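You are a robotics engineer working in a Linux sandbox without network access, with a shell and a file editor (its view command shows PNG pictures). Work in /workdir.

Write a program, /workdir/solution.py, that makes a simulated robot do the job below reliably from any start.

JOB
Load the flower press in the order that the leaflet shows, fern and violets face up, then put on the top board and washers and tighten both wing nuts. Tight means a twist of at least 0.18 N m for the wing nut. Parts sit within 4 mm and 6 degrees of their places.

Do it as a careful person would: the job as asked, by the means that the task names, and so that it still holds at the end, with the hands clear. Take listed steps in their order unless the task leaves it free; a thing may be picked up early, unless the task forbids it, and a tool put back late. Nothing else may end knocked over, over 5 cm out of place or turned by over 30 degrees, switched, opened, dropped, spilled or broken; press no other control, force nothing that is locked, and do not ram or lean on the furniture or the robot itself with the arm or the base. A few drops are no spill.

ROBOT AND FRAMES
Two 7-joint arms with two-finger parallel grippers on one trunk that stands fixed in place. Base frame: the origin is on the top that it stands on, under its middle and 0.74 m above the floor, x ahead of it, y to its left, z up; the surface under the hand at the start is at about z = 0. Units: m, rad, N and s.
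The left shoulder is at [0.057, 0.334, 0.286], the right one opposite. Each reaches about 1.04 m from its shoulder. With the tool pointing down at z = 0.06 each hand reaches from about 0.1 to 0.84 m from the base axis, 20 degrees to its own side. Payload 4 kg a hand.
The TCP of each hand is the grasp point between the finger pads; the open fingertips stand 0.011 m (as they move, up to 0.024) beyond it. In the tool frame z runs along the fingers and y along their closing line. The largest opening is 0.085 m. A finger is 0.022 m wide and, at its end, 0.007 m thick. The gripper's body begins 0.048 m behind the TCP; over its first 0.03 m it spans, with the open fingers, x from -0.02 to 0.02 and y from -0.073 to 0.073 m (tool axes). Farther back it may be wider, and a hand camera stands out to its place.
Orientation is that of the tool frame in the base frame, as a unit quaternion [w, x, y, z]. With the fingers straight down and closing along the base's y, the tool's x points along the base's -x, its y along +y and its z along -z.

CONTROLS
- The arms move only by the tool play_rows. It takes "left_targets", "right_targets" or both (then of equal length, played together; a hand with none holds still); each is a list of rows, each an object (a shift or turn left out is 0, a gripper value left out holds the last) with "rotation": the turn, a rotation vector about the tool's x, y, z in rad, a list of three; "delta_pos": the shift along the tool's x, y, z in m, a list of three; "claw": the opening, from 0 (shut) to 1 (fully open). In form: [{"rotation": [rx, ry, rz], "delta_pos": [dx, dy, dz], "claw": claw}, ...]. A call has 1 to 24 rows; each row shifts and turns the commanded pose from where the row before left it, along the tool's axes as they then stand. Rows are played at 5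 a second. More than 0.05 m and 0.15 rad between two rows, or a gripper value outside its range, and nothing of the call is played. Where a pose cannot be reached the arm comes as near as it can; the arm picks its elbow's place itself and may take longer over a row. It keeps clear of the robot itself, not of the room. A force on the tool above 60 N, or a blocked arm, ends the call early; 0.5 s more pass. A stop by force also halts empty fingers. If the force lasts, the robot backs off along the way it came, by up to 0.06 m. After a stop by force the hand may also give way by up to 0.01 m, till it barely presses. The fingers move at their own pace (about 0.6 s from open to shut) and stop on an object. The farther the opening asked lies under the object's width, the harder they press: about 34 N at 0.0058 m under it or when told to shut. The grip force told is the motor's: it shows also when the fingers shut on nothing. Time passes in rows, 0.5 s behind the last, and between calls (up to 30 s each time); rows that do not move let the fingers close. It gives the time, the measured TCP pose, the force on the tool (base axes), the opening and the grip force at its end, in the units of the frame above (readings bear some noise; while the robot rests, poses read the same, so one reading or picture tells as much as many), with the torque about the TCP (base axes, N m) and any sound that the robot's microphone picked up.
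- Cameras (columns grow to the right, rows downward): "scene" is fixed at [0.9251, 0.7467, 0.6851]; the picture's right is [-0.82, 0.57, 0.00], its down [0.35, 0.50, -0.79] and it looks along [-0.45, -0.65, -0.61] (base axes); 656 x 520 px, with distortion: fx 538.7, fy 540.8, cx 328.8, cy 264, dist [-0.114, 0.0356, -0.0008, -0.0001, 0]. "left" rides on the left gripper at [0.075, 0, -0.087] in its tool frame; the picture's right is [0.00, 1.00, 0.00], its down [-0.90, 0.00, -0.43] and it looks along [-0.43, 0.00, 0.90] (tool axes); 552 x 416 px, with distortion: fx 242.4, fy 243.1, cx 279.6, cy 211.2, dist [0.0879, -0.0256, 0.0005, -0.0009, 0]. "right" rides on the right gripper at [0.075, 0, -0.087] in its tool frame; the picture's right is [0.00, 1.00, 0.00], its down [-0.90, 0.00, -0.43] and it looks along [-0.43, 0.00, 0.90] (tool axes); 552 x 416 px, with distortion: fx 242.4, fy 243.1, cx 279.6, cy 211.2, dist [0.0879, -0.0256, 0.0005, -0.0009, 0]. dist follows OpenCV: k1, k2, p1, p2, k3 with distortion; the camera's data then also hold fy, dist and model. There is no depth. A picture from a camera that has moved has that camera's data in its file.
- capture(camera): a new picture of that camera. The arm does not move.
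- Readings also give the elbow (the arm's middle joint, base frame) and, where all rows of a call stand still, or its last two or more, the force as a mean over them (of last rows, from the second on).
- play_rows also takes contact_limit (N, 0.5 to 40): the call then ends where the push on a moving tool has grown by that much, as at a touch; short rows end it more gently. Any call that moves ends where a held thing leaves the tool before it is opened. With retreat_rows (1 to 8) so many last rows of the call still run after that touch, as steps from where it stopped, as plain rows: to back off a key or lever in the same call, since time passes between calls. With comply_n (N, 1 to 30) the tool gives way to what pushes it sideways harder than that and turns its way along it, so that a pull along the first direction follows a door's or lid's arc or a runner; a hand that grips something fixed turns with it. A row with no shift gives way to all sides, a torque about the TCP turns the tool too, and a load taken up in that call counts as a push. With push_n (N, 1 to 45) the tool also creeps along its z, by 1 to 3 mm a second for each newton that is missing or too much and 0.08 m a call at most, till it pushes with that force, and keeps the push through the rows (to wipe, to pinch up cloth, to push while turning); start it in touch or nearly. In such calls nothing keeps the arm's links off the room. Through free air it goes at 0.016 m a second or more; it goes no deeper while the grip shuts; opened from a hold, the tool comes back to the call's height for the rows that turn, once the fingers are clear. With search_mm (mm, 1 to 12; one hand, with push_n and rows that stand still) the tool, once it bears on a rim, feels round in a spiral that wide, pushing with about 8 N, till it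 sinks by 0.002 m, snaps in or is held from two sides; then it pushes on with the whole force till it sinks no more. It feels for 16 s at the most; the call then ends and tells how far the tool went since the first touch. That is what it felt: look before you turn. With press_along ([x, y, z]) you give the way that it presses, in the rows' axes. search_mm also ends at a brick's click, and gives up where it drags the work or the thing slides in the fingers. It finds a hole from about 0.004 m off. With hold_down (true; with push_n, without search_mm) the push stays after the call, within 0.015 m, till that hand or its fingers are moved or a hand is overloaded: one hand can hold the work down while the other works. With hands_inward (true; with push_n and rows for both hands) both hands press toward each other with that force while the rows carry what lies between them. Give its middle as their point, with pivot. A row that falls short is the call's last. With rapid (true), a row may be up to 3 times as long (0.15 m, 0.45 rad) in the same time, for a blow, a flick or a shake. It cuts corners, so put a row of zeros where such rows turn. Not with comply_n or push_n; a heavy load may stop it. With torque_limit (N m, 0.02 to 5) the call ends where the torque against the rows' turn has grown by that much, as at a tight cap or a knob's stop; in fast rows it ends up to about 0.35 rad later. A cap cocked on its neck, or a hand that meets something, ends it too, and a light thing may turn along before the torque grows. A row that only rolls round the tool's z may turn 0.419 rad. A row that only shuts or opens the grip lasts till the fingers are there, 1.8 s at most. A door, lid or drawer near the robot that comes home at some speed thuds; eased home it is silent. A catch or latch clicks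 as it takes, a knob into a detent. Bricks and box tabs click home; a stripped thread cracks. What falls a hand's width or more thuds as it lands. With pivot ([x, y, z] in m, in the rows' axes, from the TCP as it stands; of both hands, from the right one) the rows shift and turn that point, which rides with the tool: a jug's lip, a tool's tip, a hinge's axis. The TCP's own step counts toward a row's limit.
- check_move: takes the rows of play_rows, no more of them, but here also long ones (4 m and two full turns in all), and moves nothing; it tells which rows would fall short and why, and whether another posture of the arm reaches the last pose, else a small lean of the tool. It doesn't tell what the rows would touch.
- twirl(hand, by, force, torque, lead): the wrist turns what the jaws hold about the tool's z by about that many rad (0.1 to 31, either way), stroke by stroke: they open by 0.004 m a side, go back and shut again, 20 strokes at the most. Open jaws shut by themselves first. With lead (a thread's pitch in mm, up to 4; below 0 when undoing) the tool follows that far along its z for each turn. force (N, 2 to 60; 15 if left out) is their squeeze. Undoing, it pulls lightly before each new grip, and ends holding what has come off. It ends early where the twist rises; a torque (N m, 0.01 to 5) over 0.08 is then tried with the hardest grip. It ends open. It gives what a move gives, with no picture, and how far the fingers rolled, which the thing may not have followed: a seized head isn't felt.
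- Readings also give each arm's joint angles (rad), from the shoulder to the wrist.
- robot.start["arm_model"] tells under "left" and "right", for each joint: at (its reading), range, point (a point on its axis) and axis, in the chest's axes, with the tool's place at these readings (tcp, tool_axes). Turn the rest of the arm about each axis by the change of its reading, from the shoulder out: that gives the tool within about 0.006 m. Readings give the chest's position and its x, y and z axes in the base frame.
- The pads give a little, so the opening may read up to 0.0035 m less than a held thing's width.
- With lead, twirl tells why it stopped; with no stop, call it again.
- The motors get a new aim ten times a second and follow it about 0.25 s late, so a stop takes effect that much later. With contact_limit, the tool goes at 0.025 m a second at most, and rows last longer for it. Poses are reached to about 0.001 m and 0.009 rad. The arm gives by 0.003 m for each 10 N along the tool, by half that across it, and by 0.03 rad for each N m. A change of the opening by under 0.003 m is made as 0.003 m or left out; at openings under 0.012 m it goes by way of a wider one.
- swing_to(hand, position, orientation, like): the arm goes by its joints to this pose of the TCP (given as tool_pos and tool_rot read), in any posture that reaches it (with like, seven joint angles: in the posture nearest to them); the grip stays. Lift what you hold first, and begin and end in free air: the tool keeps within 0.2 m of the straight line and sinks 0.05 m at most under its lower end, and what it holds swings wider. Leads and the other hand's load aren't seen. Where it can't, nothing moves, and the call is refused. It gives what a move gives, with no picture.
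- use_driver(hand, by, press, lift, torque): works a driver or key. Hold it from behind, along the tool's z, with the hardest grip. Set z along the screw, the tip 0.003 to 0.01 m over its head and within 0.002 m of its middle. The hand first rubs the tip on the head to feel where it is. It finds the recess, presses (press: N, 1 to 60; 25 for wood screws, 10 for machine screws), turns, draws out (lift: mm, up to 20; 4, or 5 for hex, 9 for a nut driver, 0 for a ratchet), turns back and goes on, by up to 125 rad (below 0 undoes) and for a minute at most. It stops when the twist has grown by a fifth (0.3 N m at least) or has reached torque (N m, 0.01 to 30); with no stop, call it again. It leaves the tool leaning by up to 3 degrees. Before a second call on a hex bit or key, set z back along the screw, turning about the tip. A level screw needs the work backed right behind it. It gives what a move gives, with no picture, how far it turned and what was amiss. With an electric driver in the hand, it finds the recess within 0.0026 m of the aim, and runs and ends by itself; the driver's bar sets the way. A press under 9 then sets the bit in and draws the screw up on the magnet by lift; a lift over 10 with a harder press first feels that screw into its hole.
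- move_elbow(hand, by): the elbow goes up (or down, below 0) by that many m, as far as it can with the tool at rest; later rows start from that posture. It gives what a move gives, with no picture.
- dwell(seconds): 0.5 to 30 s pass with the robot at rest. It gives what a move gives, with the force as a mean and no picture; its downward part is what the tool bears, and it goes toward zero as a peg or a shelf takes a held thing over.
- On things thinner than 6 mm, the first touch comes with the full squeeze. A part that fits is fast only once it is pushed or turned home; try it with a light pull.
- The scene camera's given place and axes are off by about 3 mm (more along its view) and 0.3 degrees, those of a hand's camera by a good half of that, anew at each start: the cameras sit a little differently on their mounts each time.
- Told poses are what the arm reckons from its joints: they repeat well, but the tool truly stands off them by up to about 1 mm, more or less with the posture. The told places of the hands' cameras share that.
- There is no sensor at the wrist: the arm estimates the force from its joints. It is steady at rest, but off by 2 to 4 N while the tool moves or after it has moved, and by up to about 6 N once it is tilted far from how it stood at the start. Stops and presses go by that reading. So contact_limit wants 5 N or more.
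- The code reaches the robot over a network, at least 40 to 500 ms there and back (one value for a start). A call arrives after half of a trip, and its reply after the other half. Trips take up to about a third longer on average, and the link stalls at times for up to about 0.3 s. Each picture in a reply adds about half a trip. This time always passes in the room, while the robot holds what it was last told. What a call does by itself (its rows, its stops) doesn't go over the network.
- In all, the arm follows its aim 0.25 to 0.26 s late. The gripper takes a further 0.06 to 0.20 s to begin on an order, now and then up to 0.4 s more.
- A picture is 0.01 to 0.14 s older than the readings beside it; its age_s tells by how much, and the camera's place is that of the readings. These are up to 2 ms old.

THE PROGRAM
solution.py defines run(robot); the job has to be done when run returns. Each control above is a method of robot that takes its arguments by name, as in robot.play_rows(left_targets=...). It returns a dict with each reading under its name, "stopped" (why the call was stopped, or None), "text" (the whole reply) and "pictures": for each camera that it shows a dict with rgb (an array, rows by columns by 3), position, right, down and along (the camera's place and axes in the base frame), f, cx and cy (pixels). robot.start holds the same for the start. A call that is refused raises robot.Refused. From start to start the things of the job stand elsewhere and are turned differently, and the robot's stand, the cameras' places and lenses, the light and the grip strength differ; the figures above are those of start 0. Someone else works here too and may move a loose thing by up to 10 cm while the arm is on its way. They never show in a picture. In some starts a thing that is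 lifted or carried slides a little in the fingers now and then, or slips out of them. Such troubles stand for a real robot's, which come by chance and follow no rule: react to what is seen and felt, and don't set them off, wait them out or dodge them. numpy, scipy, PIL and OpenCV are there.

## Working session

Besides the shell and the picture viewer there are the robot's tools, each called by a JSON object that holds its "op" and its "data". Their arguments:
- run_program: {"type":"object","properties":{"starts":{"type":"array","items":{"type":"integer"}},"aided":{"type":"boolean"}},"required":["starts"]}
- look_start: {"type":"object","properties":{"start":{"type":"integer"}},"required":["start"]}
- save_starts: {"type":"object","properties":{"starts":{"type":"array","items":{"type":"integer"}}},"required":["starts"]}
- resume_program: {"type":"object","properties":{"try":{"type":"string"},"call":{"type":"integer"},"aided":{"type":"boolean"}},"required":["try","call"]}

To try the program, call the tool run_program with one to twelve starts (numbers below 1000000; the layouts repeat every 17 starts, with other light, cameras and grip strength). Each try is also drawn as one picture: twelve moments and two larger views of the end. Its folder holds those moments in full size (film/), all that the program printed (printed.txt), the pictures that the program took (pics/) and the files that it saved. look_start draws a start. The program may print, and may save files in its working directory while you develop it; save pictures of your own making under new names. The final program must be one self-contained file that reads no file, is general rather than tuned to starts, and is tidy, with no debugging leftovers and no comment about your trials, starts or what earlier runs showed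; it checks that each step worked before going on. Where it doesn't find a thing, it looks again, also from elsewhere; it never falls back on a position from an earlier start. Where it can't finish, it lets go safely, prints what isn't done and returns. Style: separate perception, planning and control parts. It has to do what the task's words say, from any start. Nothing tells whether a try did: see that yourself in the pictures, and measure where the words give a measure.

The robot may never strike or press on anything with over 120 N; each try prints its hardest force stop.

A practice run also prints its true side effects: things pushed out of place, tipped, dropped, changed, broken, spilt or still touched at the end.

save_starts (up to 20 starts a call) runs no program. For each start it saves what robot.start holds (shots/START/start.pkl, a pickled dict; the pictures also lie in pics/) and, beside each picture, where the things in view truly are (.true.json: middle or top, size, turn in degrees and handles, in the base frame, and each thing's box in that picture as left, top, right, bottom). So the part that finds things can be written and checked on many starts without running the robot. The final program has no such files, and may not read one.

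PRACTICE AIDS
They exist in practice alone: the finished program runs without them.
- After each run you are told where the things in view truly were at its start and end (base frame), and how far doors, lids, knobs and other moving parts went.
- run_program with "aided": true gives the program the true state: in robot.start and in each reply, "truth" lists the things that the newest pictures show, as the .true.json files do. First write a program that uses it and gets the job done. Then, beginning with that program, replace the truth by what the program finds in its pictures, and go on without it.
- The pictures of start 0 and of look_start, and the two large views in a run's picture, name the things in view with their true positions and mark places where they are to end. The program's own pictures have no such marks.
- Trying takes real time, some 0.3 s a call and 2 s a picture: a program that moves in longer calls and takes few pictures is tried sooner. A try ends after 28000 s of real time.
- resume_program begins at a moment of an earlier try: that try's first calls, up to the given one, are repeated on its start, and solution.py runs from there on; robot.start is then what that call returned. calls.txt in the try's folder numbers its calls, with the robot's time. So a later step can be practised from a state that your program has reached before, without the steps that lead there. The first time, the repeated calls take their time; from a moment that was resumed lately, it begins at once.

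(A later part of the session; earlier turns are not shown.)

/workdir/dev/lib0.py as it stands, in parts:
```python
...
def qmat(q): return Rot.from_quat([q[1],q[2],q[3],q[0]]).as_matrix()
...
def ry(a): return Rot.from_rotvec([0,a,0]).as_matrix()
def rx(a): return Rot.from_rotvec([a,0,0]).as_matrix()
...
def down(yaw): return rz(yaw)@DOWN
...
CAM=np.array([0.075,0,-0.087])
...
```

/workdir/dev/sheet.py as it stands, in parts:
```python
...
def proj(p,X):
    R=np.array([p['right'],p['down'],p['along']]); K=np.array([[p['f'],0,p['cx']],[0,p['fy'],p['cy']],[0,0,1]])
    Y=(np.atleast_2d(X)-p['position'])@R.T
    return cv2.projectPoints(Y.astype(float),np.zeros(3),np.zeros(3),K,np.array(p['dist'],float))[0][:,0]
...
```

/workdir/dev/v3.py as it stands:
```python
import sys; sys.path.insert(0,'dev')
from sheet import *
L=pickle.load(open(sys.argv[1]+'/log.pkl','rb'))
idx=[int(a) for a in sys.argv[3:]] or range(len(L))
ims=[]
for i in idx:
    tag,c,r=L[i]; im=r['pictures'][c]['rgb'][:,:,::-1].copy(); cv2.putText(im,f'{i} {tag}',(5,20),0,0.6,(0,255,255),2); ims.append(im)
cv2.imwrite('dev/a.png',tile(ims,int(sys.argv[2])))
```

View /workdir/dev/a.png

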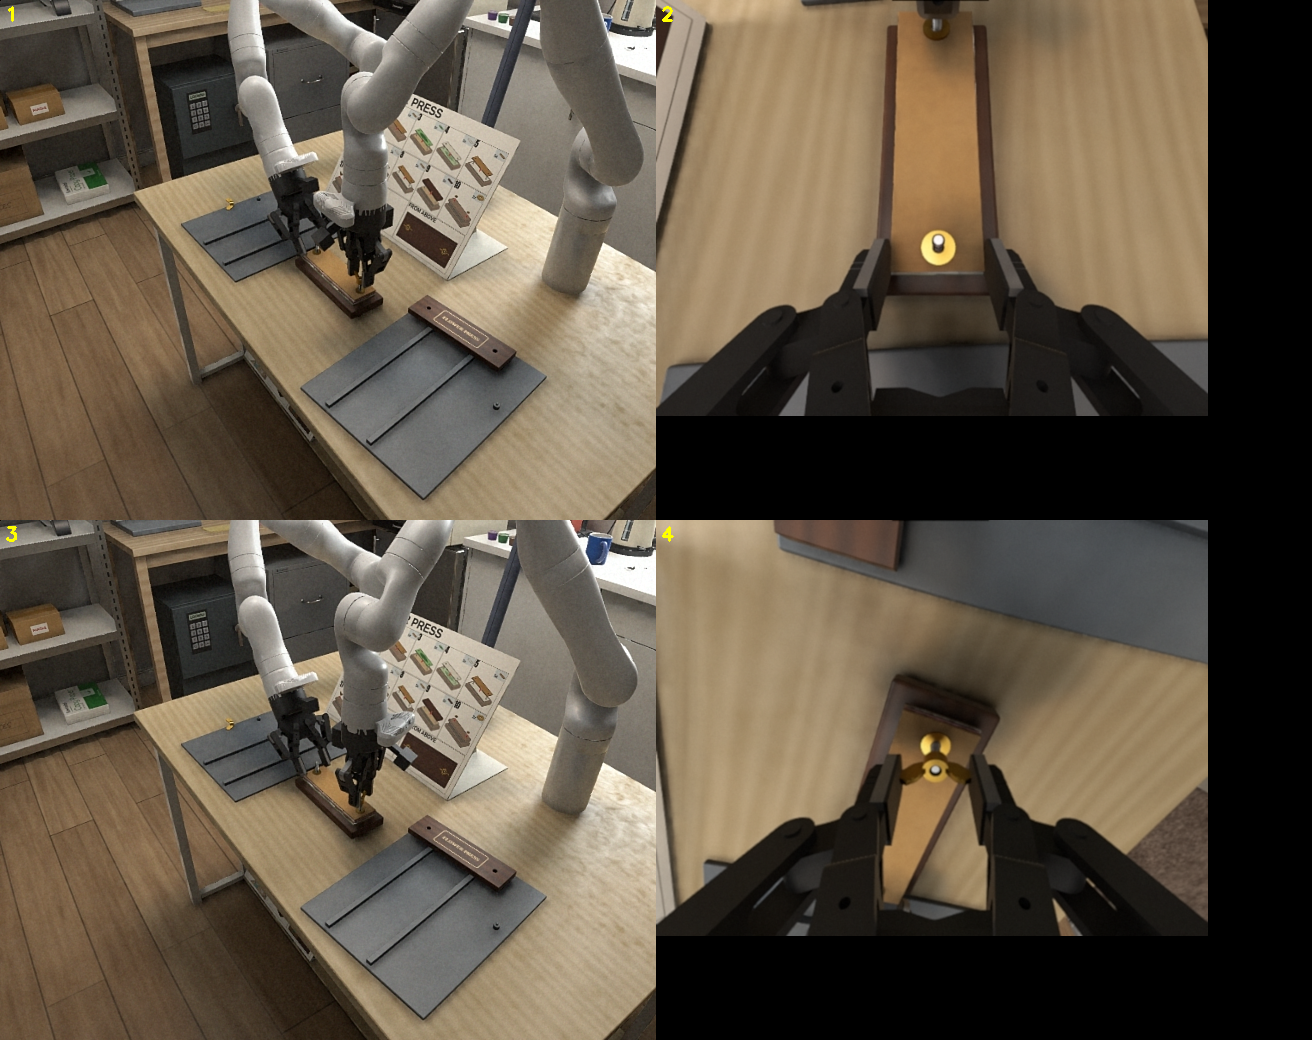

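```bash
cd /workdir; for d in runs/00[3-9]*; do echo $d $(stat -c '%y' $d/solution.py $d/printed.txt $d/film.png $d/calls.txt| cut -c12-19) $(tail -1 $d/calls.txt); done; ls -la --time-style=full-iso runs/009_start0/pics | cut -c30-90 | head -20; ls runs/009_start0/film; sed -n 76,92p runs/009_start0/calls.txt | tr '\n' ';'; grep -n "^claw 0 " runs/009_start0/printed.txt | head -10; ps aux | head -20 | cut -c1-150
```

```text
runs/003_start0 17:25:45 17:26:32 00:00:00 00:00:00 35 48.7 s capture
runs/005_start0 17:38:05 17:39:56 00:00:00 00:00:00 83 93.5 s play_rows
runs/006_start0 17:40:58 17:46:02 00:00:00 00:00:00 182 206.0 s play_rows
runs/007_start0 17:51:12 17:55:43 00:00:00 00:00:00 214 242.3 s capture
runs/008_start0 17:57:43 18:01:35 00:00:00 00:00:00 56 214.7 s capture
runs/009_start0 18:26:49 18:40:07 00:00:00 00:00:00 154 234.1 s capture

96 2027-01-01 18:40:07.124972318 +0000 .
96 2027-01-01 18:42:34.600645589 +0000 ..
71 1970-01-01 00:00:00.000000000 +0000 000_left.json
64 1970-01-01 00:00:00.000000000 +0000 000_left.png
75 1970-01-01 00:00:00.000000000 +0000 000_right.json
51 1970-01-01 00:00:00.000000000 +0000 000_right.png
76 1970-01-01 00:00:00.000000000 +0000 000_scene.json
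60 1970-01-01 00:00:00.000000000 +0000 000_scene.png
76 1970-01-01 00:00:00.000000000 +0000 136_scene.json
11 1970-01-01 00:00:00.000000000 +0000 136_scene.png
76 1970-01-01 00:00:00.000000000 +0000 151_scene.json
57 1970-01-01 00:00:00.000000000 +0000 151_scene.png
76 1970-01-01 00:00:00.000000000 +0000 152_right.json
44 1970-01-01 00:00:00.000000000 +0000 152_right.png
76 1970-01-01 00:00:00.000000000 +0000 163_scene.json
87 1970-01-01 00:00:00.000000000 +0000 163_scene.png
77 1970-01-01 00:00:00.000000000 +0000 164_left.json
22 1970-01-01 00:00:00.000000000 +0000 164_left.png
76 1970-01-01 00:00:00.000000000 +0000 182_scene.json
00_0s.png
01_20s.png
02_38s.png
03_58s.png
04_74s.png
05_93s.png
06_119s.png
07_142s.png
08_169s.png
09_198s.png
10_221s.png
11_234s.png
76 125.8 s play_rows;77 127.8 s play_rows;78 129.5 s play_rows;79 131.2 s play_rows;80 132.0 s play_rows;81 133.9 s play_rows;82 135.1 s play_rows;83 137.1 s play_rows;84 138.0 s play_rows;85 140.3 s play_rows;86 141.9 s play_rows;87 143.1 s play_rows;88 145.1 s play_rows;89 146.4 s play_rows;90 148.2 s play_rows;91 149.0 s play_rows;92 150.4 s play_rows;1:claw 0 gap 0.05 33.6 F [0.1, -0.5, 0.3] t 6.2 None
3:claw 0 gap 0.05 33.9 F [-1.0, 0.3, -0.7] t 23.8 None
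5:claw 0 gap 0.05 33.9 F [-0.6, -1.1, 2.1] t 41.8 None
7:claw 0 gap 0.05 33.8 F [-0.9, 0.3, 1.1] t 62.2 None
10:claw 0 gap 0.05 33.3 F [0.8, -0.7, 1.3] t 77.6 None
13:claw 0 gap 0.05 33.3 F [0.0, 0.1, 1.7] t 96.4 None
16:claw 0 gap 0.05 33.9 F [-2.1, 0.7, 0.1] t 115.3 None
19:claw 0 gap 0.054 33.9 F [-0.6, -0.4, -1.2] t 133.9 None
23:claw 0 gap 0.018 33.9 F [0.3, 0.2, 2.7] t 150.4 None
25:claw 0 gap 0.0176 33.8 F [0.4, -0.5, -0.8] t 165.5 None
USER       PID %CPU %MEM    VSZ   RSS TTY      STAT START   TIME COMMAND
root         1  0.2  0.3  64700 12696 ?        S<Ll 16:43   0:15 /process_api --firecracker-init --addr 0.0.0.0:2024 --max-ws-buffer-size 32768 --bloc
root         2  0.0  0.0      0     0 ?        S    16:43   0:00 [kthreadd]
root         3  0.0  0.0      0     0 ?        S    16:43   0:00 [pool_workqueue_release]
root         4  0.0  0.0      0     0 ?        I<   16:43   0:00 [kworker/R-rcu_gp]
root         5  0.0  0.0      0     0 ?        I<   16:43   0:00 [kworker/R-sync_wq]
root         6  0.0  0.0      0     0 ?        I<   16:43   0:00 [kworker/R-kvfree_rcu_reclaim]
root         7  0.0  0.0      0     0 ?        I<   16:43   0:00 [kworker/R-slub_flushwq]
root         8  0.0  0.0      0     0 ?        I<   16:43   0:00 [kworker/R-netns]
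root        10  0.0  0.0      0     0 ?        I<   16:43   0:00 [kworker/0:0H-kblockd]
root        13  0.0  0.0      0     0 ?        I<   16:43   0:00 [kworker/R-mm_percpu_wq]
root        14  0.0  0.0      0     0 ?        S    16:43   0:00 [ksoftirqd/0]
root        15  0.0  0.0      0     0 ?        I    16:43   0:00 [rcu_preempt]
root        16  0.0  0.0      0     0 ?        S    16:43   0:00 [rcu_exp_par_gp_kthread_worker/0]
root        17  0.0  0.0      0     0 ?        S    16:43   0:00 [rcu_exp_gp_kthread_worker]
root        18  0.0  0.0      0     0 ?        S    16:43   0:00 [migration/0]
root        19  0.0  0.0      0     0 ?        I<   16:43   0:00 [kworker/R-vmap_drain]
root        20  0.0  0.0      0     0 ?        I<   16:43   0:00 [kworker/R-vmap_drain_helpers]
root        21  0.0  0.0      0     0 ?        S    16:43   0:00 [cpuhp/0]
root        22  0.0  0.0      0     0 ?        S    16:43   0:00 [cpuhp/1]
```

```bash
cd /workdir; sed -n 16,28p runs/009_start0/printed.txt | cut -c1-120; grep -n -B1 -A4 "gap 0.054" runs/006_start0/printed.txt | cut -c1-120 | head; python3 dev/v3.py runs/006_start0 3 12 13 14 18 19 20
```

```text
claw 0 gap 0.05 33.9 F [-2.1, 0.7, 0.1] t 115.3 None
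STOP stopped in row 10 (left hand): the force on the tool changed by as much as was asked; the commanded pose now lies o
claw 0.75 gap 0.0636 0.0 F [-1.7, 0.7, 1.5] t 124.0 None
claw 0 gap 0.054 33.9 F [-0.6, -0.4, -1.2] t 133.9 None
STOP stopped in row 2 (left hand): the held thing left the tool; the commanded pose is now the measured one
STOP stopped in row 9 (left hand): the force on the tool changed by as much as was asked; the commanded pose now lies on
claw 0.75 gap 0.0636 0.1 F [-1.1, -0.5, 0.3] t 141.9 None
claw 0 gap 0.018 33.9 F [0.3, 0.2, 2.7] t 150.4 None
claw 0.35 gap 0.0296 0.1 F [0.0, 0.0, 1.5] t 157.8 None
claw 0 gap 0.0176 33.8 F [0.4, -0.5, -0.8] t 165.5 None
claw 0.35 gap 0.0296 0.0 F [-1.3, -0.4, -1.2] t 172.6 None
   TRUTH top board [0.359, 0.323, 0.02] 98.0 0 [0.014, 0.026]
   TRUTH washer [0.45, 0.152, 0.037] 97.0 0 [0.037, 0.038]
16-claw 0.75 gap 0.064 0.1 F [-1.0, 0.0, 0.2] t 153.1 None
17:claw 0 gap 0.054 33.5 F [-0.3, -0.6, -0.4] t 162.5 None
18-STOP stopped in row 10 (left hand): the force on the tool changed by as much as was asked; the commanded pose now lie
19-[0.4503 0.08   0.0553]
20-claw 0.75 gap 0.064 0.1 F [-0.8, -0.5, -0.9] t 170.4 None
21-   TRUTH top board [0.45, 0.08, 0.042] 90.0 0 [0.036, 0.048]
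```

View /workdir/dev/a.png

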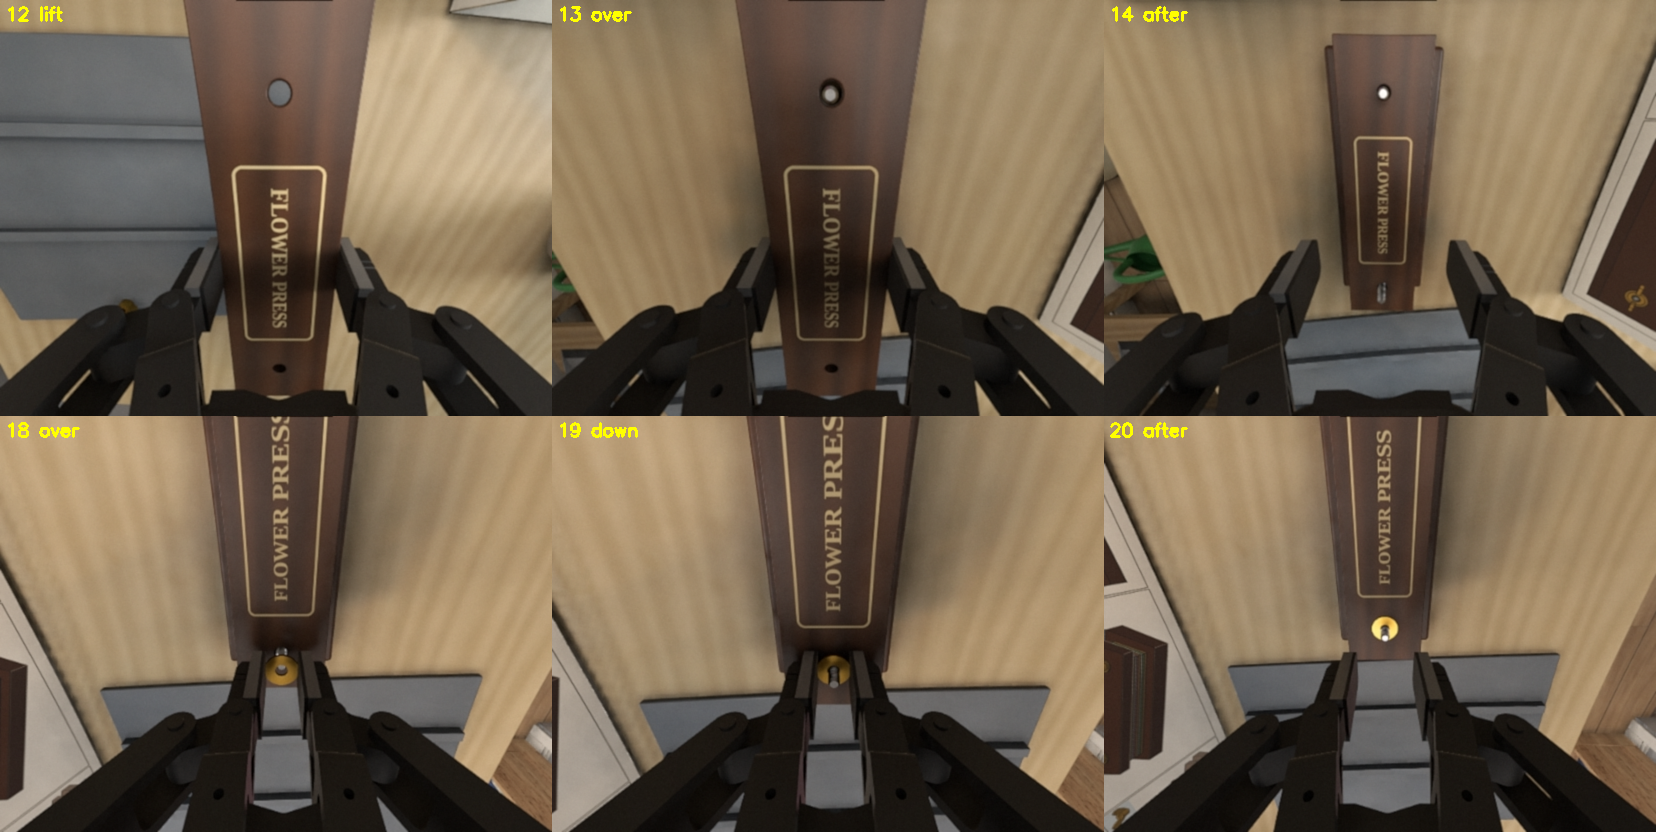

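```bash
cd /workdir; cat > dev/v4.py <<'E'
import sys; sys.path.insert(0,'dev')
from sheet import *
from lib0 import *
def box(x,y,z): return np.array([[a,b,c] for a in x for b in y for c in z])
def draw(im,p,X,col,s,off):
    u=(proj(p,X)-off+0.5)*s
    cv2.polylines(im,[cv2.convexHull(u.astype(np.float32)).astype(np.int32)],True,col,1)
def cyl(c,r,z0,z1):
    a=np.linspace(0,2*np.pi,24); return np.array([[c[0]+r*np.cos(t),c[1]+r*np.sin(t),z] for t in a for z in(z0,z1)])
ims=[]
for s,h in[(17,'right'),(27,'right'),(16,'right'),(12,'left')]:
    st=pickle.load(open(f'shots/{s}/start.pkl','rb')); p=st['pictures']['scene']
    P=np.array(st[h+'_tool_pos']); R=qmat(st[h+'_tool_rot'])
    u=proj(p,P+[0,0,0.08])[0]; off=np.round(u-[90,90]); sc=2.5
    im=cv2.resize(cv2.getRectSubPix(p['rgb'],(180,180),tuple(map(float,off+89.5))),None,fx=sc,fy=sc,interpolation=cv2.INTER_CUBIC)[:,:,::-1]
    im=(255*(im/255.)**0.6).astype(np.uint8).copy()
    Rc=np.array([[0,1,0],[-0.903,0,-0.43],[-0.43,0,0.903]])
    for X,col in [(box([-.02,.02],[-.073,.073],[-.078,-.048]),(0,255,0)),(cyl([0,0],0.04,-0.14,-0.078),(0,255,255)),(cyl([0,0],0.046,-0.31,-0.14),(255,255,0)),(box([-.021,.021],[-.021,.021],[-0.023,0])@Rc+CAM,(0,0,255)),(box([0.03,0.075],[-0.046,0.046],[-0.17,-0.14]),(255,0,255))]:
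        draw(im,p,P+X@R.T,col,sc,off)
    ims.append(im)
top=np.hstack(ims); ims=[]
for s in(16,27,2):
    st=pickle.load(open(f'shots/{s}/start.pkl','rb')); p=st['pictures']['scene']; im=p['rgb'][:,:,::-1].copy()
    for c,r in[((0,0),0.05),((0.06,0.33),0.046),((0.06,-0.33),0.046)]: draw(im,p,cyl(c,r,0,0.33),(0,255,255),1,0)
    ims.append(im[:330,:600])
cv2.imwrite('dev/a.png',np.vstack([top,np.hstack(ims)]))
E
python3 dev/v4.py
```

```text
(no output)
```

View /workdir/dev/a.png

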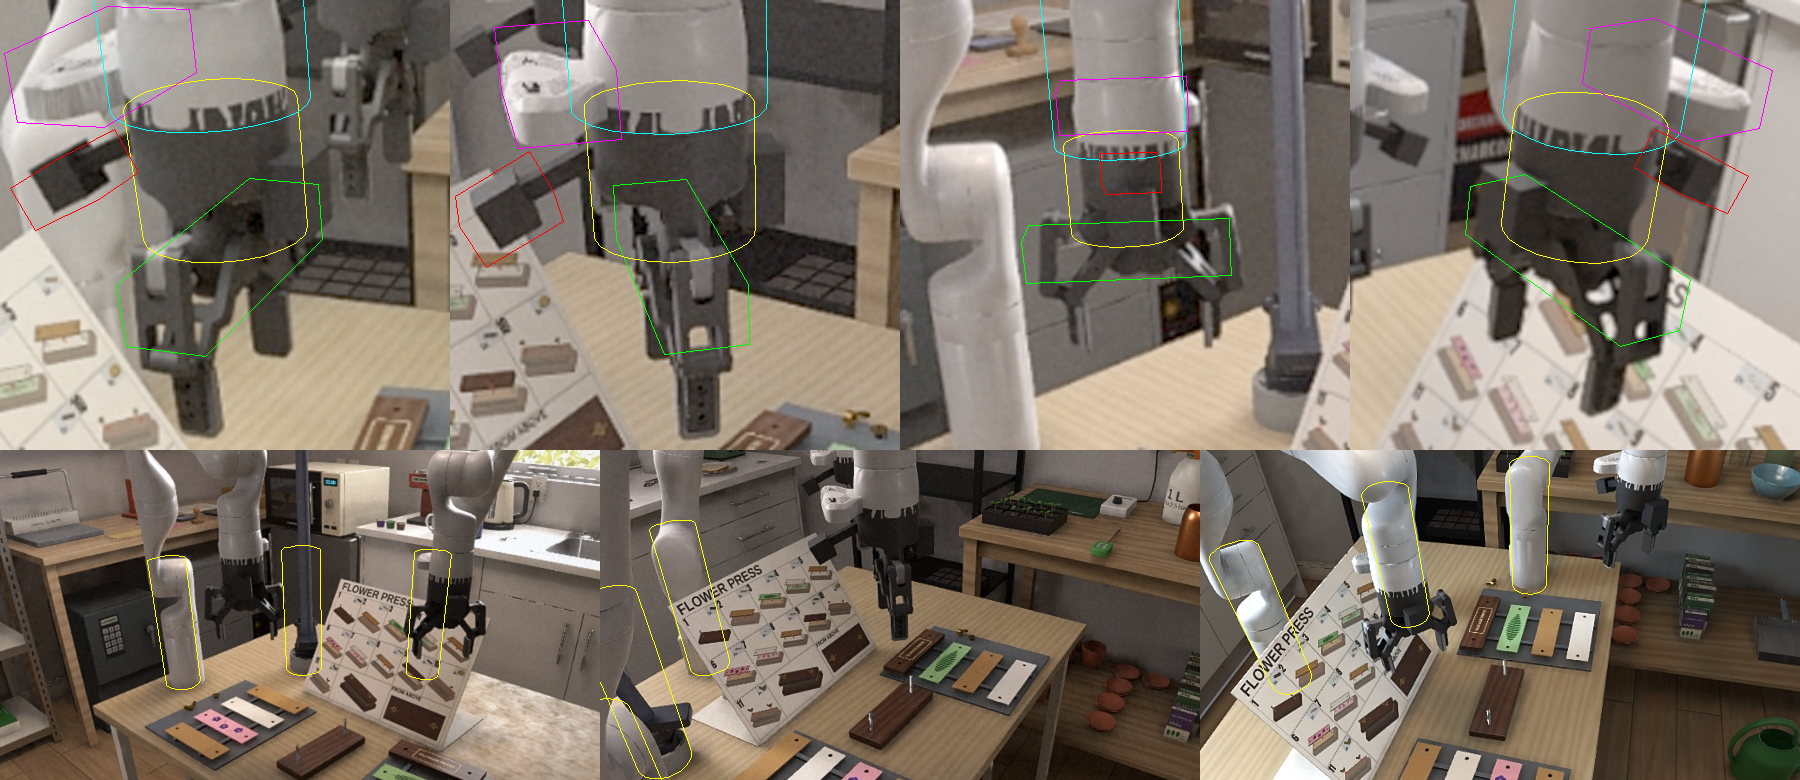

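```bash
mkdir -p /workdir/src; cd /workdir; cat > src/00_common.py <<'E'
"""Load a flower press as its leaflet shows and tighten both wing nuts.

The file has four parts: perception (pictures to poses), planning (reach, clearance, routes and
grasps), control (arm motions) and the job, which strings them together and checks every step.

Lengths are in metres and angles in radians. A tool pose is the vector (x, y, z, yaw, pitch, roll):
with all angles zero the fingers point straight down; a positive pitch lifts the hand's camera.
"""
import itertools
from dataclasses import dataclass, field

import cv2
import numpy as np
from scipy import ndimage
from scipy.optimize import linear_sum_assignment, minimize
from scipy.spatial.transform import Rotation

# ======================================================================================
# Dimensions and small helpers
# ======================================================================================

BASE_SIZE = (0.196, 0.076, 0.020)
STUD_OFFSET = 0.072                 # from the middle of the press to each stud
STUD_RADIUS = 0.003
STUD_TOP = 0.063
HOLE_RADIUS = 0.004
RACK_SIZE = (0.260, 0.316, 0.006)   # the plate; its rails run along the second axis
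RAIL_TOP = 0.014
LEAFLET_WIDTH, LEAFLET_LENGTH, LEAFLET_LEAN = 0.42, 0.305, np.radians(30)
LAYER_SIZE = {"vent card": (0.172, 0.050, 0.003),
              "fern blotter": (0.172, 0.050, 0.002),
              "violet blotter": (0.172, 0.050, 0.002),
              "cover blotter": (0.172, 0.050, 0.002),
              "top board": (0.196, 0.054, 0.012)}
WASHER_RADIUS, WASHER_BORE, WASHER_THICKNESS = 0.009, 0.0033, 0.0016
HUB_RADIUS, HUB_HEIGHT, NUT_BORE = 0.007, 0.010, 0.003
NUT_SPAN, NUT_HEIGHT, WING_THICKNESS = 0.036, 0.019, 0.003
WING_OUTLINE = np.array([(5.7, 1.8), (12.2, 4.3), (18.0, 12.0), (17.8, 17.0), (14.3, 19.0),
                         (9.3, 16.2), (5.7, 9.7)]) / 1000     # (out from the axis, up from the foot)
WING_TIP_HEIGHT = 0.0145            # middle of the flat on a wing's tip
FREE_RUN = 0.007                    # a nut slides this far onto its stud before the thread takes
THREAD_PITCH = 0.001

SIDES = {"left": 1, "right": -1}
MAX_GAP = 0.085
PAD_HALF_WIDTH = 0.011
CAMERA_OFFSET = np.array([0.075, 0.0, -0.087])
CAMERA_AXIS = np.array([-0.43, 0.0, 0.903])
CAMERA_DOWN_PITCH = np.radians(25.5)
UP = np.array([0.0, 0.0, 1.0])


class Trouble(Exception):
    """A step did not work out; the caller may look again and retry it."""


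def wrap(angle, period=2 * np.pi):
    return (angle + period / 2) % period - period / 2


def unit(vector):
    return vector / np.maximum(np.linalg.norm(vector, axis=-1, keepdims=True), 1e-12)


def heading(angle):
    return np.array([np.cos(angle), np.sin(angle), 0.0])


def turn(rotation_vector):
    return cv2.Rodrigues(np.asarray(rotation_vector, float))[0]


def turn_z(angle):
    c, s = np.cos(angle), np.sin(angle)
    return np.array([[c, -s, 0.0], [s, c, 0.0], [0.0, 0.0, 1.0]])


def tool_axes(pose):
    """The tool's x, y and z as columns, for one pose or for an array of poses."""
    pose = np.asarray(pose, float)
    angles = pose[..., 3:] * [1, 1, -1] + [0, np.pi, 0]
    return Rotation.from_euler("ZYX", angles * [1, 1, -1]).as_matrix()


def tool_pose(position, axes, near_yaw=0.0):
    """The inverse of tool_axes, with the yaw on the branch nearest to near_yaw."""
    yaw, pitch, roll = Rotation.from_matrix(axes @ np.diag([-1.0, 1.0, -1.0])).as_euler("ZYX")
    return np.array([*position, near_yaw + wrap(yaw - near_yaw), pitch, -roll])


def shifted(pose, shift):
    return np.concatenate([pose[:3] + shift, pose[3:]])


def raised(pose, height):
    return shifted(pose, height * UP)


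def fingertip_depth(gap):
    """How far the fingertips stand beyond the TCP at this opening."""
    return np.interp(gap, [0.0, 0.017, 0.036, 0.050, 0.064, 0.075, 0.085],
                     [0.0240, 0.0242, 0.0229, 0.0210, 0.0178, 0.0145, 0.0108])


@dataclass
class Body:
    """The pose of a thing: a point of it and its axes (as columns)."""
    position: np.ndarray
    axes: np.ndarray
    kind: str = ""
    score: float = 0.0

    @classmethod
    def level(cls, x, y, z, yaw, kind="", score=0.0):
        return cls(np.array([x, y, z], float), turn_z(yaw), kind, score)

    @property
    def yaw(self):
        return np.arctan2(self.axes[1, 0], self.axes[0, 0])

    @property
    def tilt(self):
        return np.arccos(np.clip(self.axes[2, 2], -1, 1))

    def to_world(self, points):
        return self.position + np.asarray(points, float) @ self.axes.T

    def to_local(self, points):
        return (np.asarray(points, float) - self.position) @ self.axes

    def moved(self, shift, rotation_vector):
        """This pose after a shift and a turn, both given in its own axes."""
        return Body(self.to_world(shift), self.axes @ turn(rotation_vector), self.kind, self.score)

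    def seen_from(self, frame):
        return Body(frame.to_local(self.position), frame.axes.T @ self.axes, self.kind, self.score)

    def carried_by(self, frame):
        return Body(frame.to_world(self.position), frame.axes @ self.axes, self.kind, self.score)


def tool_frame(pose):
    return Body(np.array(pose[:3]), tool_axes(pose))
E
python3 - <<'E'
s=open('/workdir/src/00_common.py').read()
s=s.replace('''    pose = np.asarray(pose, float)
    angles = pose[..., 3:] * [1, 1, -1] + [0, np.pi, 0]
    return Rotation.from_euler("ZYX", angles * [1, 1, -1]).as_matrix()
''','''    return Rotation.from_euler("ZYX", np.asarray(pose, float)[..., 3:] + [0, np.pi, 0]).as_matrix()
''')
open('/workdir/src/00_common.py','w').write(s)
E
cat > src/20_planning.py <<'E'


# ======================================================================================
# Planning: what the arms can reach, what they would touch, and the way between two poses
# ======================================================================================

UPPER_ARM, FOREARM, HAND_LENGTH = 0.421, 0.3145, 0.3095
REACH_RANGE = (0.262, 0.712)        # shoulder to wrist
WRIST_BEND_RANGE = (0.30, 1.95)
ROLL_OVERRUN = 0.35                 # the elbow's swing adds this much to the last joint's range
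ROW_SHIFT, ROW_TURN, ROW_ROLL = 0.045, 0.14, 0.30
TRAVEL_HEIGHT = 0.115
HIGH_TRAVEL = 0.36


def shoulder(side):
    return np.array([0.058, 0.333 * side, 0.286])


def hand_spheres(gap):
    """Spheres (x, y, z, radius) round the hand in tool axes; the first four are the fingers."""
    tip = fingertip_depth(gap)
    spheres = [(0, s * (gap / 2 + 0.003), tip - back, 0.012) for s in (1, -1) for back in (0.010, 0.030)]
    for s in (1, -1):
        spheres += [(0, s * (gap / 2 + 0.012), -0.035, 0.021), (0, s * (0.036 + 0.2 * gap), -0.062, 0.022),
                    (-0.039, s * 0.012, -0.096, 0.021), (0.060, s * 0.027, -0.153, 0.024)]
    spheres += [(0.080, 0, -0.099, 0.021), (0, 0, -0.100, 0.041), (0, 0, -0.135, 0.041)]
    spheres += [(0, 0, -back, 0.047) for back in (0.18, 0.22, 0.265, HAND_LENGTH)]
    return np.array(spheres)


def reference_posture(side, poses):
    """Elbow, wrist, reach, wrist bend and hand roll for these poses, with the elbow straight up."""
    axes = tool_axes(poses)
    along = axes[:, :, 2]
    wrist = poses[:, :3] - HAND_LENGTH * along
    reach = np.linalg.norm(wrist - shoulder(side), axis=1)
    out = unit(wrist - shoulder(side))
    span = np.clip(reach, 0.11, UPPER_ARM + FOREARM - 1e-4)
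    ahead = (UPPER_ARM ** 2 - FOREARM ** 2 + span ** 2) / (2 * span)
    above = np.sqrt(np.maximum(UPPER_ARM ** 2 - ahead ** 2, 0))
    elbow = shoulder(side) + out * ahead[:, None] + unit(UP - out * out[:, 2:]) * above[:, None]
    forearm = unit(wrist - elbow)
    bend = np.arccos(np.clip(np.sum(forearm * along, axis=1), -1, 1))
    hinge = unit(np.cross(forearm, along))
    roll = side * np.arctan2(-np.sum(np.cross(hinge, axes[:, :, 1]) * along, axis=1),
                             np.sum(hinge * axes[:, :, 1], axis=1))
    return elbow, wrist, reach, bend, roll


def capsule_distance(points, a, b, radius):
    share = np.clip((points - a) @ (b - a) / max((b - a) @ (b - a), 1e-12), 0, 1)
    return np.linalg.norm(points - a - share[..., None] * (b - a), axis=-1) - radius


def box_distance(points, body, half_size):
    excess = np.abs(body.to_local(points)) - half_size
    return np.linalg.norm(np.maximum(excess, 0), axis=-1) + np.minimum(excess.max(axis=-1), 0)


def leaflet_distance(points, leaflet):
    """Distance to the wedge that the leaning leaflet and its foot take up."""
    on_sheet = leaflet.to_local(points)
    back = -(points - leaflet.position) @ unit(leaflet.axes[:, 2] * [1, 1, 0])
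    across = np.abs(on_sheet[..., 0]) - LEAFLET_WIDTH / 2
    profile = np.maximum.reduce([on_sheet[..., 2], on_sheet[..., 1] - LEAFLET_LENGTH, -back, back - 0.195,
                                 points[..., 2] - LEAFLET_LENGTH * np.cos(LEAFLET_LEAN)])
    return np.hypot(np.maximum(across, 0), np.maximum(profile, 0)) + np.minimum(np.maximum(across, profile), 0)


@dataclass
class Layout:
    """What is known of the table, as far as the hands have to keep clear of it."""
    press: Body = None
    leaflet: Body = None
    racks: list = field(default_factory=list)
    layers: list = field(default_factory=list)      # those that still lie about
    floor: float = 0.0                              # the hands stay above this height


@dataclass
class Planner:
    """Plans for one arm, with the other arm standing still."""
    side: int
    layout: Layout
    other_arm: list = field(default_factory=list)   # capsules (end, end, radius)
    gap: float = MAX_GAP
    load: float = 0.0                               # half the length of a carried layer

    def clearance(self, poses, at_work=False):
        """For each pose, the room that is left beyond the safety margins; negative is too near.

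        At work, the fingers are meant to be among the things on the table and are not checked.
        """
        poses = np.atleast_2d(poses)
        spheres = hand_spheres(self.gap)
        if self.load:
            spheres = np.vstack([[(x, 0, 0.012, 0.032) for x in np.linspace(-1, 1, 4) * (self.load - 0.018)],
                                 spheres])
        fingers = 8 if self.load else 4
        hand = poses[:, None, :3] + np.einsum("nij,kj->nki", tool_axes(poses), spheres[:, :3])
        elbow, wrist = reference_posture(self.side, poses)[:2]
        root = shoulder(self.side)
        links = [wrist + share * (elbow - wrist) for share in (0.2, 0.4, 0.6, 0.8, 1.0)]
        links += [elbow + share * (root - elbow) for share in (0.25, 0.5)]
        points = np.concatenate([hand, np.stack(links, axis=1)], axis=1)
        radii = np.concatenate([spheres[:, 3], np.full(len(links), 0.047)])

        room = np.full(points.shape[:2], np.inf)
        fixed = [(np.array([-0.01, 0, 0.0]), np.array([-0.01, 0, 0.06]), 0.058),
                 (np.array([-0.01, 0, 0.0]), np.array([-0.10, 0, 0.9]), 0.03)]
        for a, b, radius in fixed + self.other_arm:
            room = np.minimum(room, capsule_distance(points, a, b, radius) - 0.012)
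        own = np.minimum(capsule_distance(hand, root * [1, 1, 0], root, 0.048),
                         [capsule_distance(h, root, e, 0.047) for h, e in zip(hand, elbow)])
        room[:, :len(spheres)] = np.minimum(room[:, :len(spheres)], own - 0.012)
        if self.layout.leaflet is not None:
            room = np.minimum(room, leaflet_distance(points, self.layout.leaflet) - 0.014)
        low = self.low_things(points) - 0.004
        low[:, :fingers if at_work else fingers - 4] = np.inf
        return (np.minimum(room, low) - radii).min(axis=1)

    def low_things(self, points):
        layout = self.layout
        distance = points[..., 2] - layout.floor
        for rack in layout.racks:
            distance = np.minimum(distance, box_distance(points, rack, [RACK_SIZE[0] / 2, RACK_SIZE[1] / 2, 0.008]))
        for layer in layout.layers:
            distance = np.minimum(distance, box_distance(points, layer, np.array(LAYER_SIZE[layer.kind]) * [0.5, 0.5, 0]))
        if layout.press is not None:
            distance = np.minimum(distance, box_distance(points, layout.press, [0.098, 0.038, 0.030]))
            for stud in studs_of(layout.press):
                distance = np.minimum(distance, capsule_distance(points, stud - 0.02 * UP, stud, 0.012))
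        return distance

    def in_reach(self, poses):
        _, _, reach, bend, _ = reference_posture(self.side, np.atleast_2d(poses))
        return ((reach > REACH_RANGE[0]) & (reach < REACH_RANGE[1])
                & (bend > WRIST_BEND_RANGE[0]) & (bend < WRIST_BEND_RANGE[1]))

    def allows(self, poses, at_work=False):
        """Whether the arm can take all these poses."""
        return bool(self.in_reach(poses).all() and self.clearance(poses, at_work).min() > 0)

    def roll_at(self, pose):
        """The hand's roll at this pose, from 0 to a full turn: the last joint's range."""
        return reference_posture(self.side, pose[None])[4][0] % (2 * np.pi)

    def effort(self, start, roll, goal):
        """About how many rows it takes from start, where the hand's roll is roll, to goal."""
        goal_roll = self.roll_at(goal)
        cramped = max(0.0, abs(goal_roll - np.pi) - 2.5)
        swing = np.hypot(goal_roll - roll, goal[4] - start[4])
        return max(np.linalg.norm(goal[:3] - start[:3]) / ROW_SHIFT, swing / ROW_TURN) + 25 * cramped

    def passable(self, waypoints, roll, slack):
        poses = path_poses(waypoints, 0.025, 0.15)
        _, _, reach, bend, rolls = reference_posture(self.side, poses)
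        rolls = np.unwrap(rolls)
        rolls += 2 * np.pi * np.round((roll - rolls[0]) / (2 * np.pi))
        limit = max(np.pi + ROLL_OVERRUN, abs(rolls[0] - np.pi) + 0.2)
        if np.abs(rolls - np.pi).max() > limit or abs(rolls[-1] - np.pi) > np.pi + ROLL_OVERRUN:
            return False
        if reach.min() < min(REACH_RANGE[0], reach[0]) - 0.005 or reach.max() > max(REACH_RANGE[1], reach[0]) + 0.005:
            return False
        if bend.min() < min(WRIST_BEND_RANGE[0], bend[0]) - 0.05 or bend.max() > WRIST_BEND_RANGE[1] + 0.05:
            return False
        return self.clearance(poses).min() > slack

    def routes(self, start, roll, goal):
        """Yields free ways from start to goal as lists of waypoints, the quickest first."""
        slack = min(0.0, self.clearance(np.array([start, goal])).min() - 0.001)
        root = shoulder(self.side)
        options = []
        for winding in (-1, 0, 1):
            end = goal.copy()
            end[3] = start[3] + wrap(goal[3] - start[3]) + 2 * np.pi * winding
            bearing = [np.arctan2(*(pose[:2] - root[:2])[::-1]) for pose in (start, end)]
            end_roll = roll + self.side * (end[3] - start[3] - wrap(bearing[1] - bearing[0]))
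            if abs(end_roll - np.pi) > np.pi + 1.6:
                continue
            cramped = 25 * max(0.0, abs(end_roll - np.pi) - 2.5)
            ways = [[]]
            for height in (TRAVEL_HEIGHT, 0.2, HIGH_TRAVEL):
                ways.append([raised(pose, max(0.0, height - pose[2])) for pose in (start, end)])
            level = max(start[2], end[2], TRAVEL_HEIGHT)
            for x, y, z in itertools.product((0.3, 0.42, 0.55), (-0.36, -0.18, 0.0, 0.18, 0.36), (level, HIGH_TRAVEL)):
                if np.hypot(x - root[0], y - root[1]) < 0.66:
                    early, late = np.array([x, y, z, start[3], 0, 0]), np.array([x, y, z, end[3], 0, 0])
                    ways += [[(early + late) / 2], [early], [late], [early, late]]
                    ways.append([raised(start, z - start[2]), (early + late) / 2, raised(end, z - end[2])])
            options += [(path_rows([start, *way, end]) + cramped + 2 * len(way), [start, *way, end]) for way in ways]
        for _, waypoints in sorted(options, key=lambda option: option[0]):
            if self.passable(waypoints, roll, slack):
                yield waypoints[1:]


def studs_of(press):
    """The tops of both studs; the press's own point is the middle of its base's top."""
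    return press.to_world([[s * STUD_OFFSET, 0, STUD_TOP - BASE_SIZE[2]] for s in (-1, 1)])


def leg_rows(a, b, shift=ROW_SHIFT, swing=ROW_TURN):
    tilting = np.abs(b[4:] - a[4:]).sum()
    return max(np.linalg.norm(b[:3] - a[:3]) / shift, np.hypot(b[3] - a[3], tilting) / swing)


def path_rows(waypoints):
    return sum(leg_rows(a, b) for a, b in zip(waypoints, waypoints[1:]))


def path_poses(waypoints, shift=ROW_SHIFT, swing=ROW_TURN):
    """The waypoints with evenly spaced poses between them."""
    poses = [waypoints[0][None]]
    for a, b in zip(waypoints, waypoints[1:]):
        steps = int(np.ceil(leg_rows(a, b, shift, swing) - 1e-6))
        poses.append(np.linspace(a, b, steps + 1)[1:])
    return np.vstack(poses)


def viewpoint(target, distance, yaw, pitch):
    """The tool pose at which the hand's camera looks at target from that distance."""
    pose = np.array([0, 0, 0, yaw, pitch, 0.0])
    return shifted(pose, target - tool_axes(pose) @ (CAMERA_OFFSET + distance * CAMERA_AXIS))
E
cat > src/30_control.py <<'E'


# ======================================================================================
# Control: the arms
# ======================================================================================

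MAX_ROWS = 24


def rows_along(poses):
    """Rows for play_rows that lead through these poses."""
    axes = tool_axes(poses)
    return [{"delta_pos": (axes[i].T @ (poses[i + 1, :3] - poses[i, :3])).tolist(),
             "rotation": Rotation.from_matrix(axes[i].T @ axes[i + 1]).as_rotvec().tolist()}
            for i in range(len(poses) - 1)]


class Arm:
    """One arm. Rows are relative to the commanded pose, so that pose is tracked here."""

    def __init__(self, robot, name, readings, layout):
        self.robot, self.name, self.readings, self.layout = robot, name, readings, layout
        self.side = SIDES[name]
        self.model = robot.start["arm_model"][name]
        self.command = np.zeros(6)
        self.command = self.pose
        self.other = None
        self.load = 0.0

    def reading(self, name):
        return self.readings[f"{self.name}_{name}"]

    @property
    def pose(self):
        w, x, y, z = self.reading("tool_rot")
        return tool_pose(self.reading("tool_pos"), Rotation.from_quat([x, y, z, w]).as_matrix(), self.command[3])

    @property
    def frame(self):
        return tool_frame(self.pose)

    @property
    def gap(self):
        return self.reading("finger_gap")

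    @property
    def roll(self):
        return np.pi - self.reading("joint angles")[6]

    def capsules(self):
        """The arm as it stands, for the other arm to keep clear of."""
        frame, root = self.frame, shoulder(self.side)
        elbow, wrist = np.array(self.reading("elbow")), frame.to_world([0, 0, -HAND_LENGTH])
        links = [(root * [1, 1, 0], root, 0.048), (root, elbow, 0.047), (elbow, wrist, 0.047),
                 (wrist, frame.to_world([0, 0, -0.17]), 0.047)]
        hand = frame.to_world(hand_spheres(self.gap)[:-4, :3])
        return links + [(centre, centre, radius) for centre, radius in zip(hand, hand_spheres(self.gap)[:, 3])]

    def planner(self, gap=None, load=None, alone=False):
        """A planner for this arm; alone, it assumes that the other arm gets out of the way."""
        others = self.other.capsules()
        return Planner(self.side, self.layout, others[:1] if alone else others,
                       self.gap if gap is None else gap, self.load if load is None else load)

    def call(self, control, **arguments):
        try:
            reply = getattr(self.robot, control)(**arguments)
        except self.robot.Refused as refusal:
            raise Trouble(f"the {self.name} arm refused {control}: {refusal}") from refusal
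        self.readings.update(reply)
        return reply

    def play(self, rows, **options):
        return self.call("play_rows", **{f"{self.name}_targets": rows}, **options)

    def move(self, *waypoints, gap=None, step=ROW_SHIFT, swing=ROW_TURN, **options):
        """Moves along straight legs. Returns why the move was stopped, or None."""
        poses = path_poses([self.command, *waypoints], step, swing)
        if len(poses) == 1:
            poses = np.array([self.command, waypoints[-1]])
        rows = rows_along(poses)
        if gap is not None:
            rows[0]["claw"] = gap / MAX_GAP
        for first in range(0, len(rows), MAX_ROWS):
            stopped = self.play(rows[first:first + MAX_ROWS], **options)["stopped"]
            aim = poses[min(first + MAX_ROWS, len(rows))]
            if stopped:
                self.command = poses[first + np.argmin(np.linalg.norm(
                    poses[first:first + MAX_ROWS + 1, :3] - self.reading("tool_pos"), axis=1))].copy()
                self.command = self.pose
                return stopped
            self.command = aim.copy()
            error = self.pose - aim
            if np.linalg.norm(error[:3]) > 0.012 or np.abs(error[3:]).max() > 0.06:
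                self.command = self.pose
                return "the arm fell short"
        self.command += error * np.repeat([0.7 if np.linalg.norm(error[:3]) > 0.0012 else 0.3, 0.3], 3)
        return None

    def can_follow(self, waypoints):
        """Asks the robot whether the arm would get along this way."""
        poses = path_poses([self.command, *waypoints])
        if len(poses) == 1:
            return True
        poses = path_poses([self.command, *waypoints], *(np.array([ROW_SHIFT, ROW_TURN]) * max(1, len(poses) / 18)))
        reply = self.robot.check_move(**{f"{self.name}_targets": rows_along(poses)})
        self.last_check = reply
        return "short" not in reply["text"]

    def travel(self, goal, gap=None):
        """Goes to goal by a free way. Returns why the move was stopped, or None."""
        planner = self.planner(max(self.gap, gap or 0.0))
        for waypoints in itertools.islice(planner.routes(self.command, self.roll, goal), 8):
            if self.can_follow(waypoints):
                return self.move(*waypoints, gap=gap)
        raise Trouble(f"the {self.name} arm finds no free way")

    def set_gap(self, gap):
        self.play([{"claw": gap / MAX_GAP}])
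        return self.gap
E
cat > dev/build.sh <<'E'
#!/bin/bash
# usage: dev/build.sh extra files... (appended after the src parts)
cd /workdir; cat src/*.py "$@" > solution.py; python3 -m py_compile solution.py && wc -l solution.py
E
chmod +x dev/build.sh
cat > dev/exp1.py <<'E'

import pickle
def run(robot):
    T=robot.start['truth']; rd=dict(robot.start); lay=Layout(); log=[]
    arms={n:Arm(robot,n,rd,lay) for n in SIDES}; L,R=arms['left'],arms['right']; L.other=R; R.other=L
    get=lambda n:[t for t in T if n in t['name']]
    t=get('press base')[0]; lay.press=Body.level(*t['centre'][:2],0.02,np.radians(t['yaw']))
    t=get('leaflet')[0]; a=np.radians(t['yaw']); u=heading(a); f=heading(a-np.pi/2); v=-f*0.5+UP*0.866
    lay.leaflet=Body(np.array([*t['centre'][:2],0])+f*0.0965,np.c_[u,v,np.cross(u,v)])
    lay.racks=[Body.level(*t['centre'][:2],0.006,np.radians(t['yaw'])) for t in get('rack')]
    lay.floor=0.0
    def cap(c,tag):
        r=robot.capture(camera=c); log.append((tag,c,r,{k:v for k,v in rd.items() if k not in('pictures','truth','text','arm_model')}))
    def go(arm,pose,tag,gap=None):
        try:
            s=arm.travel(pose,gap)
        except Trouble as e:
            print(tag,e,np.round(pose,2),getattr(arm,'last_check',{}).get('text')); return False
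        print(tag,arm.name,np.round(pose,2),s,'t',rd['time_s'],'roll',round(arm.roll,2),round(arm.planner().roll_at(arm.pose),2),np.round(arm.reading('joint angles'),1))
        return not s
    def park(arm):
        az=arm.side*0.8; p=shoulder(arm.side)+heading(az)*0.38
        go(arm,np.array([p[0],p[1],0.36,arm.command[3],0,0]) if 0.8<arm.roll<5.4 else np.array([p[0],p[1],0.36,az+arm.side*1.0,0,0]),'park')
    def look(arm,target,d,opts,tag,avoid=None):
        pl=arm.planner(); c=[viewpoint(np.array(target),d,y,p) for y,p in opts]
        c=[q for q in c if pl.allows(q) and (avoid is None or all(np.arccos(np.clip((tool_axes(q)@CAMERA_AXIS)@w,-1,1))>0.5 for w in avoid))]
        c.sort(key=lambda q:pl.effort(arm.command,arm.roll,q))
        for q in c[:2]:
            if go(arm,q,tag):
                cap(arm.name,tag); return tool_axes(q)@CAMERA_AXIS
        print('NO VIEW',tag,arm.name,len(c))
    yaws=np.radians(np.arange(0,360,20))
    park(L); print(L.last_check); park(R); cap('scene','scene')
    for arm in (L,R):
        rack=min(lay.racks,key=lambda r:-arm.side*r.position[1])
        look(arm,rack.position,0.40,[(y,p) for y in yaws for p in(0.2,0.44)],'survey')
        for k in (0,1):
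            look(arm,lay.press.position,0.19,[(lay.press.yaw+np.pi/2+k*np.pi,0.44)],'press')
        look(arm,lay.press.position,0.22,[(lay.press.yaw+k*np.pi,0.0) for k in(0,1)],'press')
        for t in get('wing nut')+get('washer'):
            P=np.array(t['centre'])
            n=[sum(a.planner(alone=True).allows(viewpoint(P,0.15,y,p)) for y in yaws for p in(0,0.44)) for a in(arm,arm.other)]
            if n[0]<n[1] or (n[0]==n[1] and arm is R): continue
            seen=[]
            for k in range(3 if 'nut' in t['name'] else 1):
                w=look(arm,P,0.15,[(y,p) for y in yaws for p in((0.44,0.2) if k==0 else (0,-0.2))],t['name'],seen)
                if w is not None: seen.append(w)
        park(arm)
    pickle.dump(log,open('log.pkl','wb'))
E
dev/build.sh dev/exp1.py; python3 - <<'E'
import sys; sys.path.insert(0,'/workdir'); sys.path.insert(0,'/workdir/dev')
from solution import *
import lib0
q=np.array([0.4,0.1,0.2,0.7,0.3,0.2])
print(np.abs(tool_axes(q)-lib0.down(0.7)@lib0.ry(0.3)@lib0.rx(0.2)).max(), tool_pose(q[:3],tool_axes(q)))
import time; t=time.time()
pl=Planner(1,Layout()); print(next(pl.routes(np.array([0.47,0.27,0.26,0,0,0]),0.65,np.array([0.45,0.0,0.12,-1.57,0,0]))),time.time()-t)
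E
```

```text
534 solution.py
2.7755575615628914e-16 [0.4 0.1 0.2 0.7 0.3 0.2]
[array([0.45      , 0.        , 0.12      , 4.71318531, 0.        ,
       0.        ])] 0.014049291610717773
```

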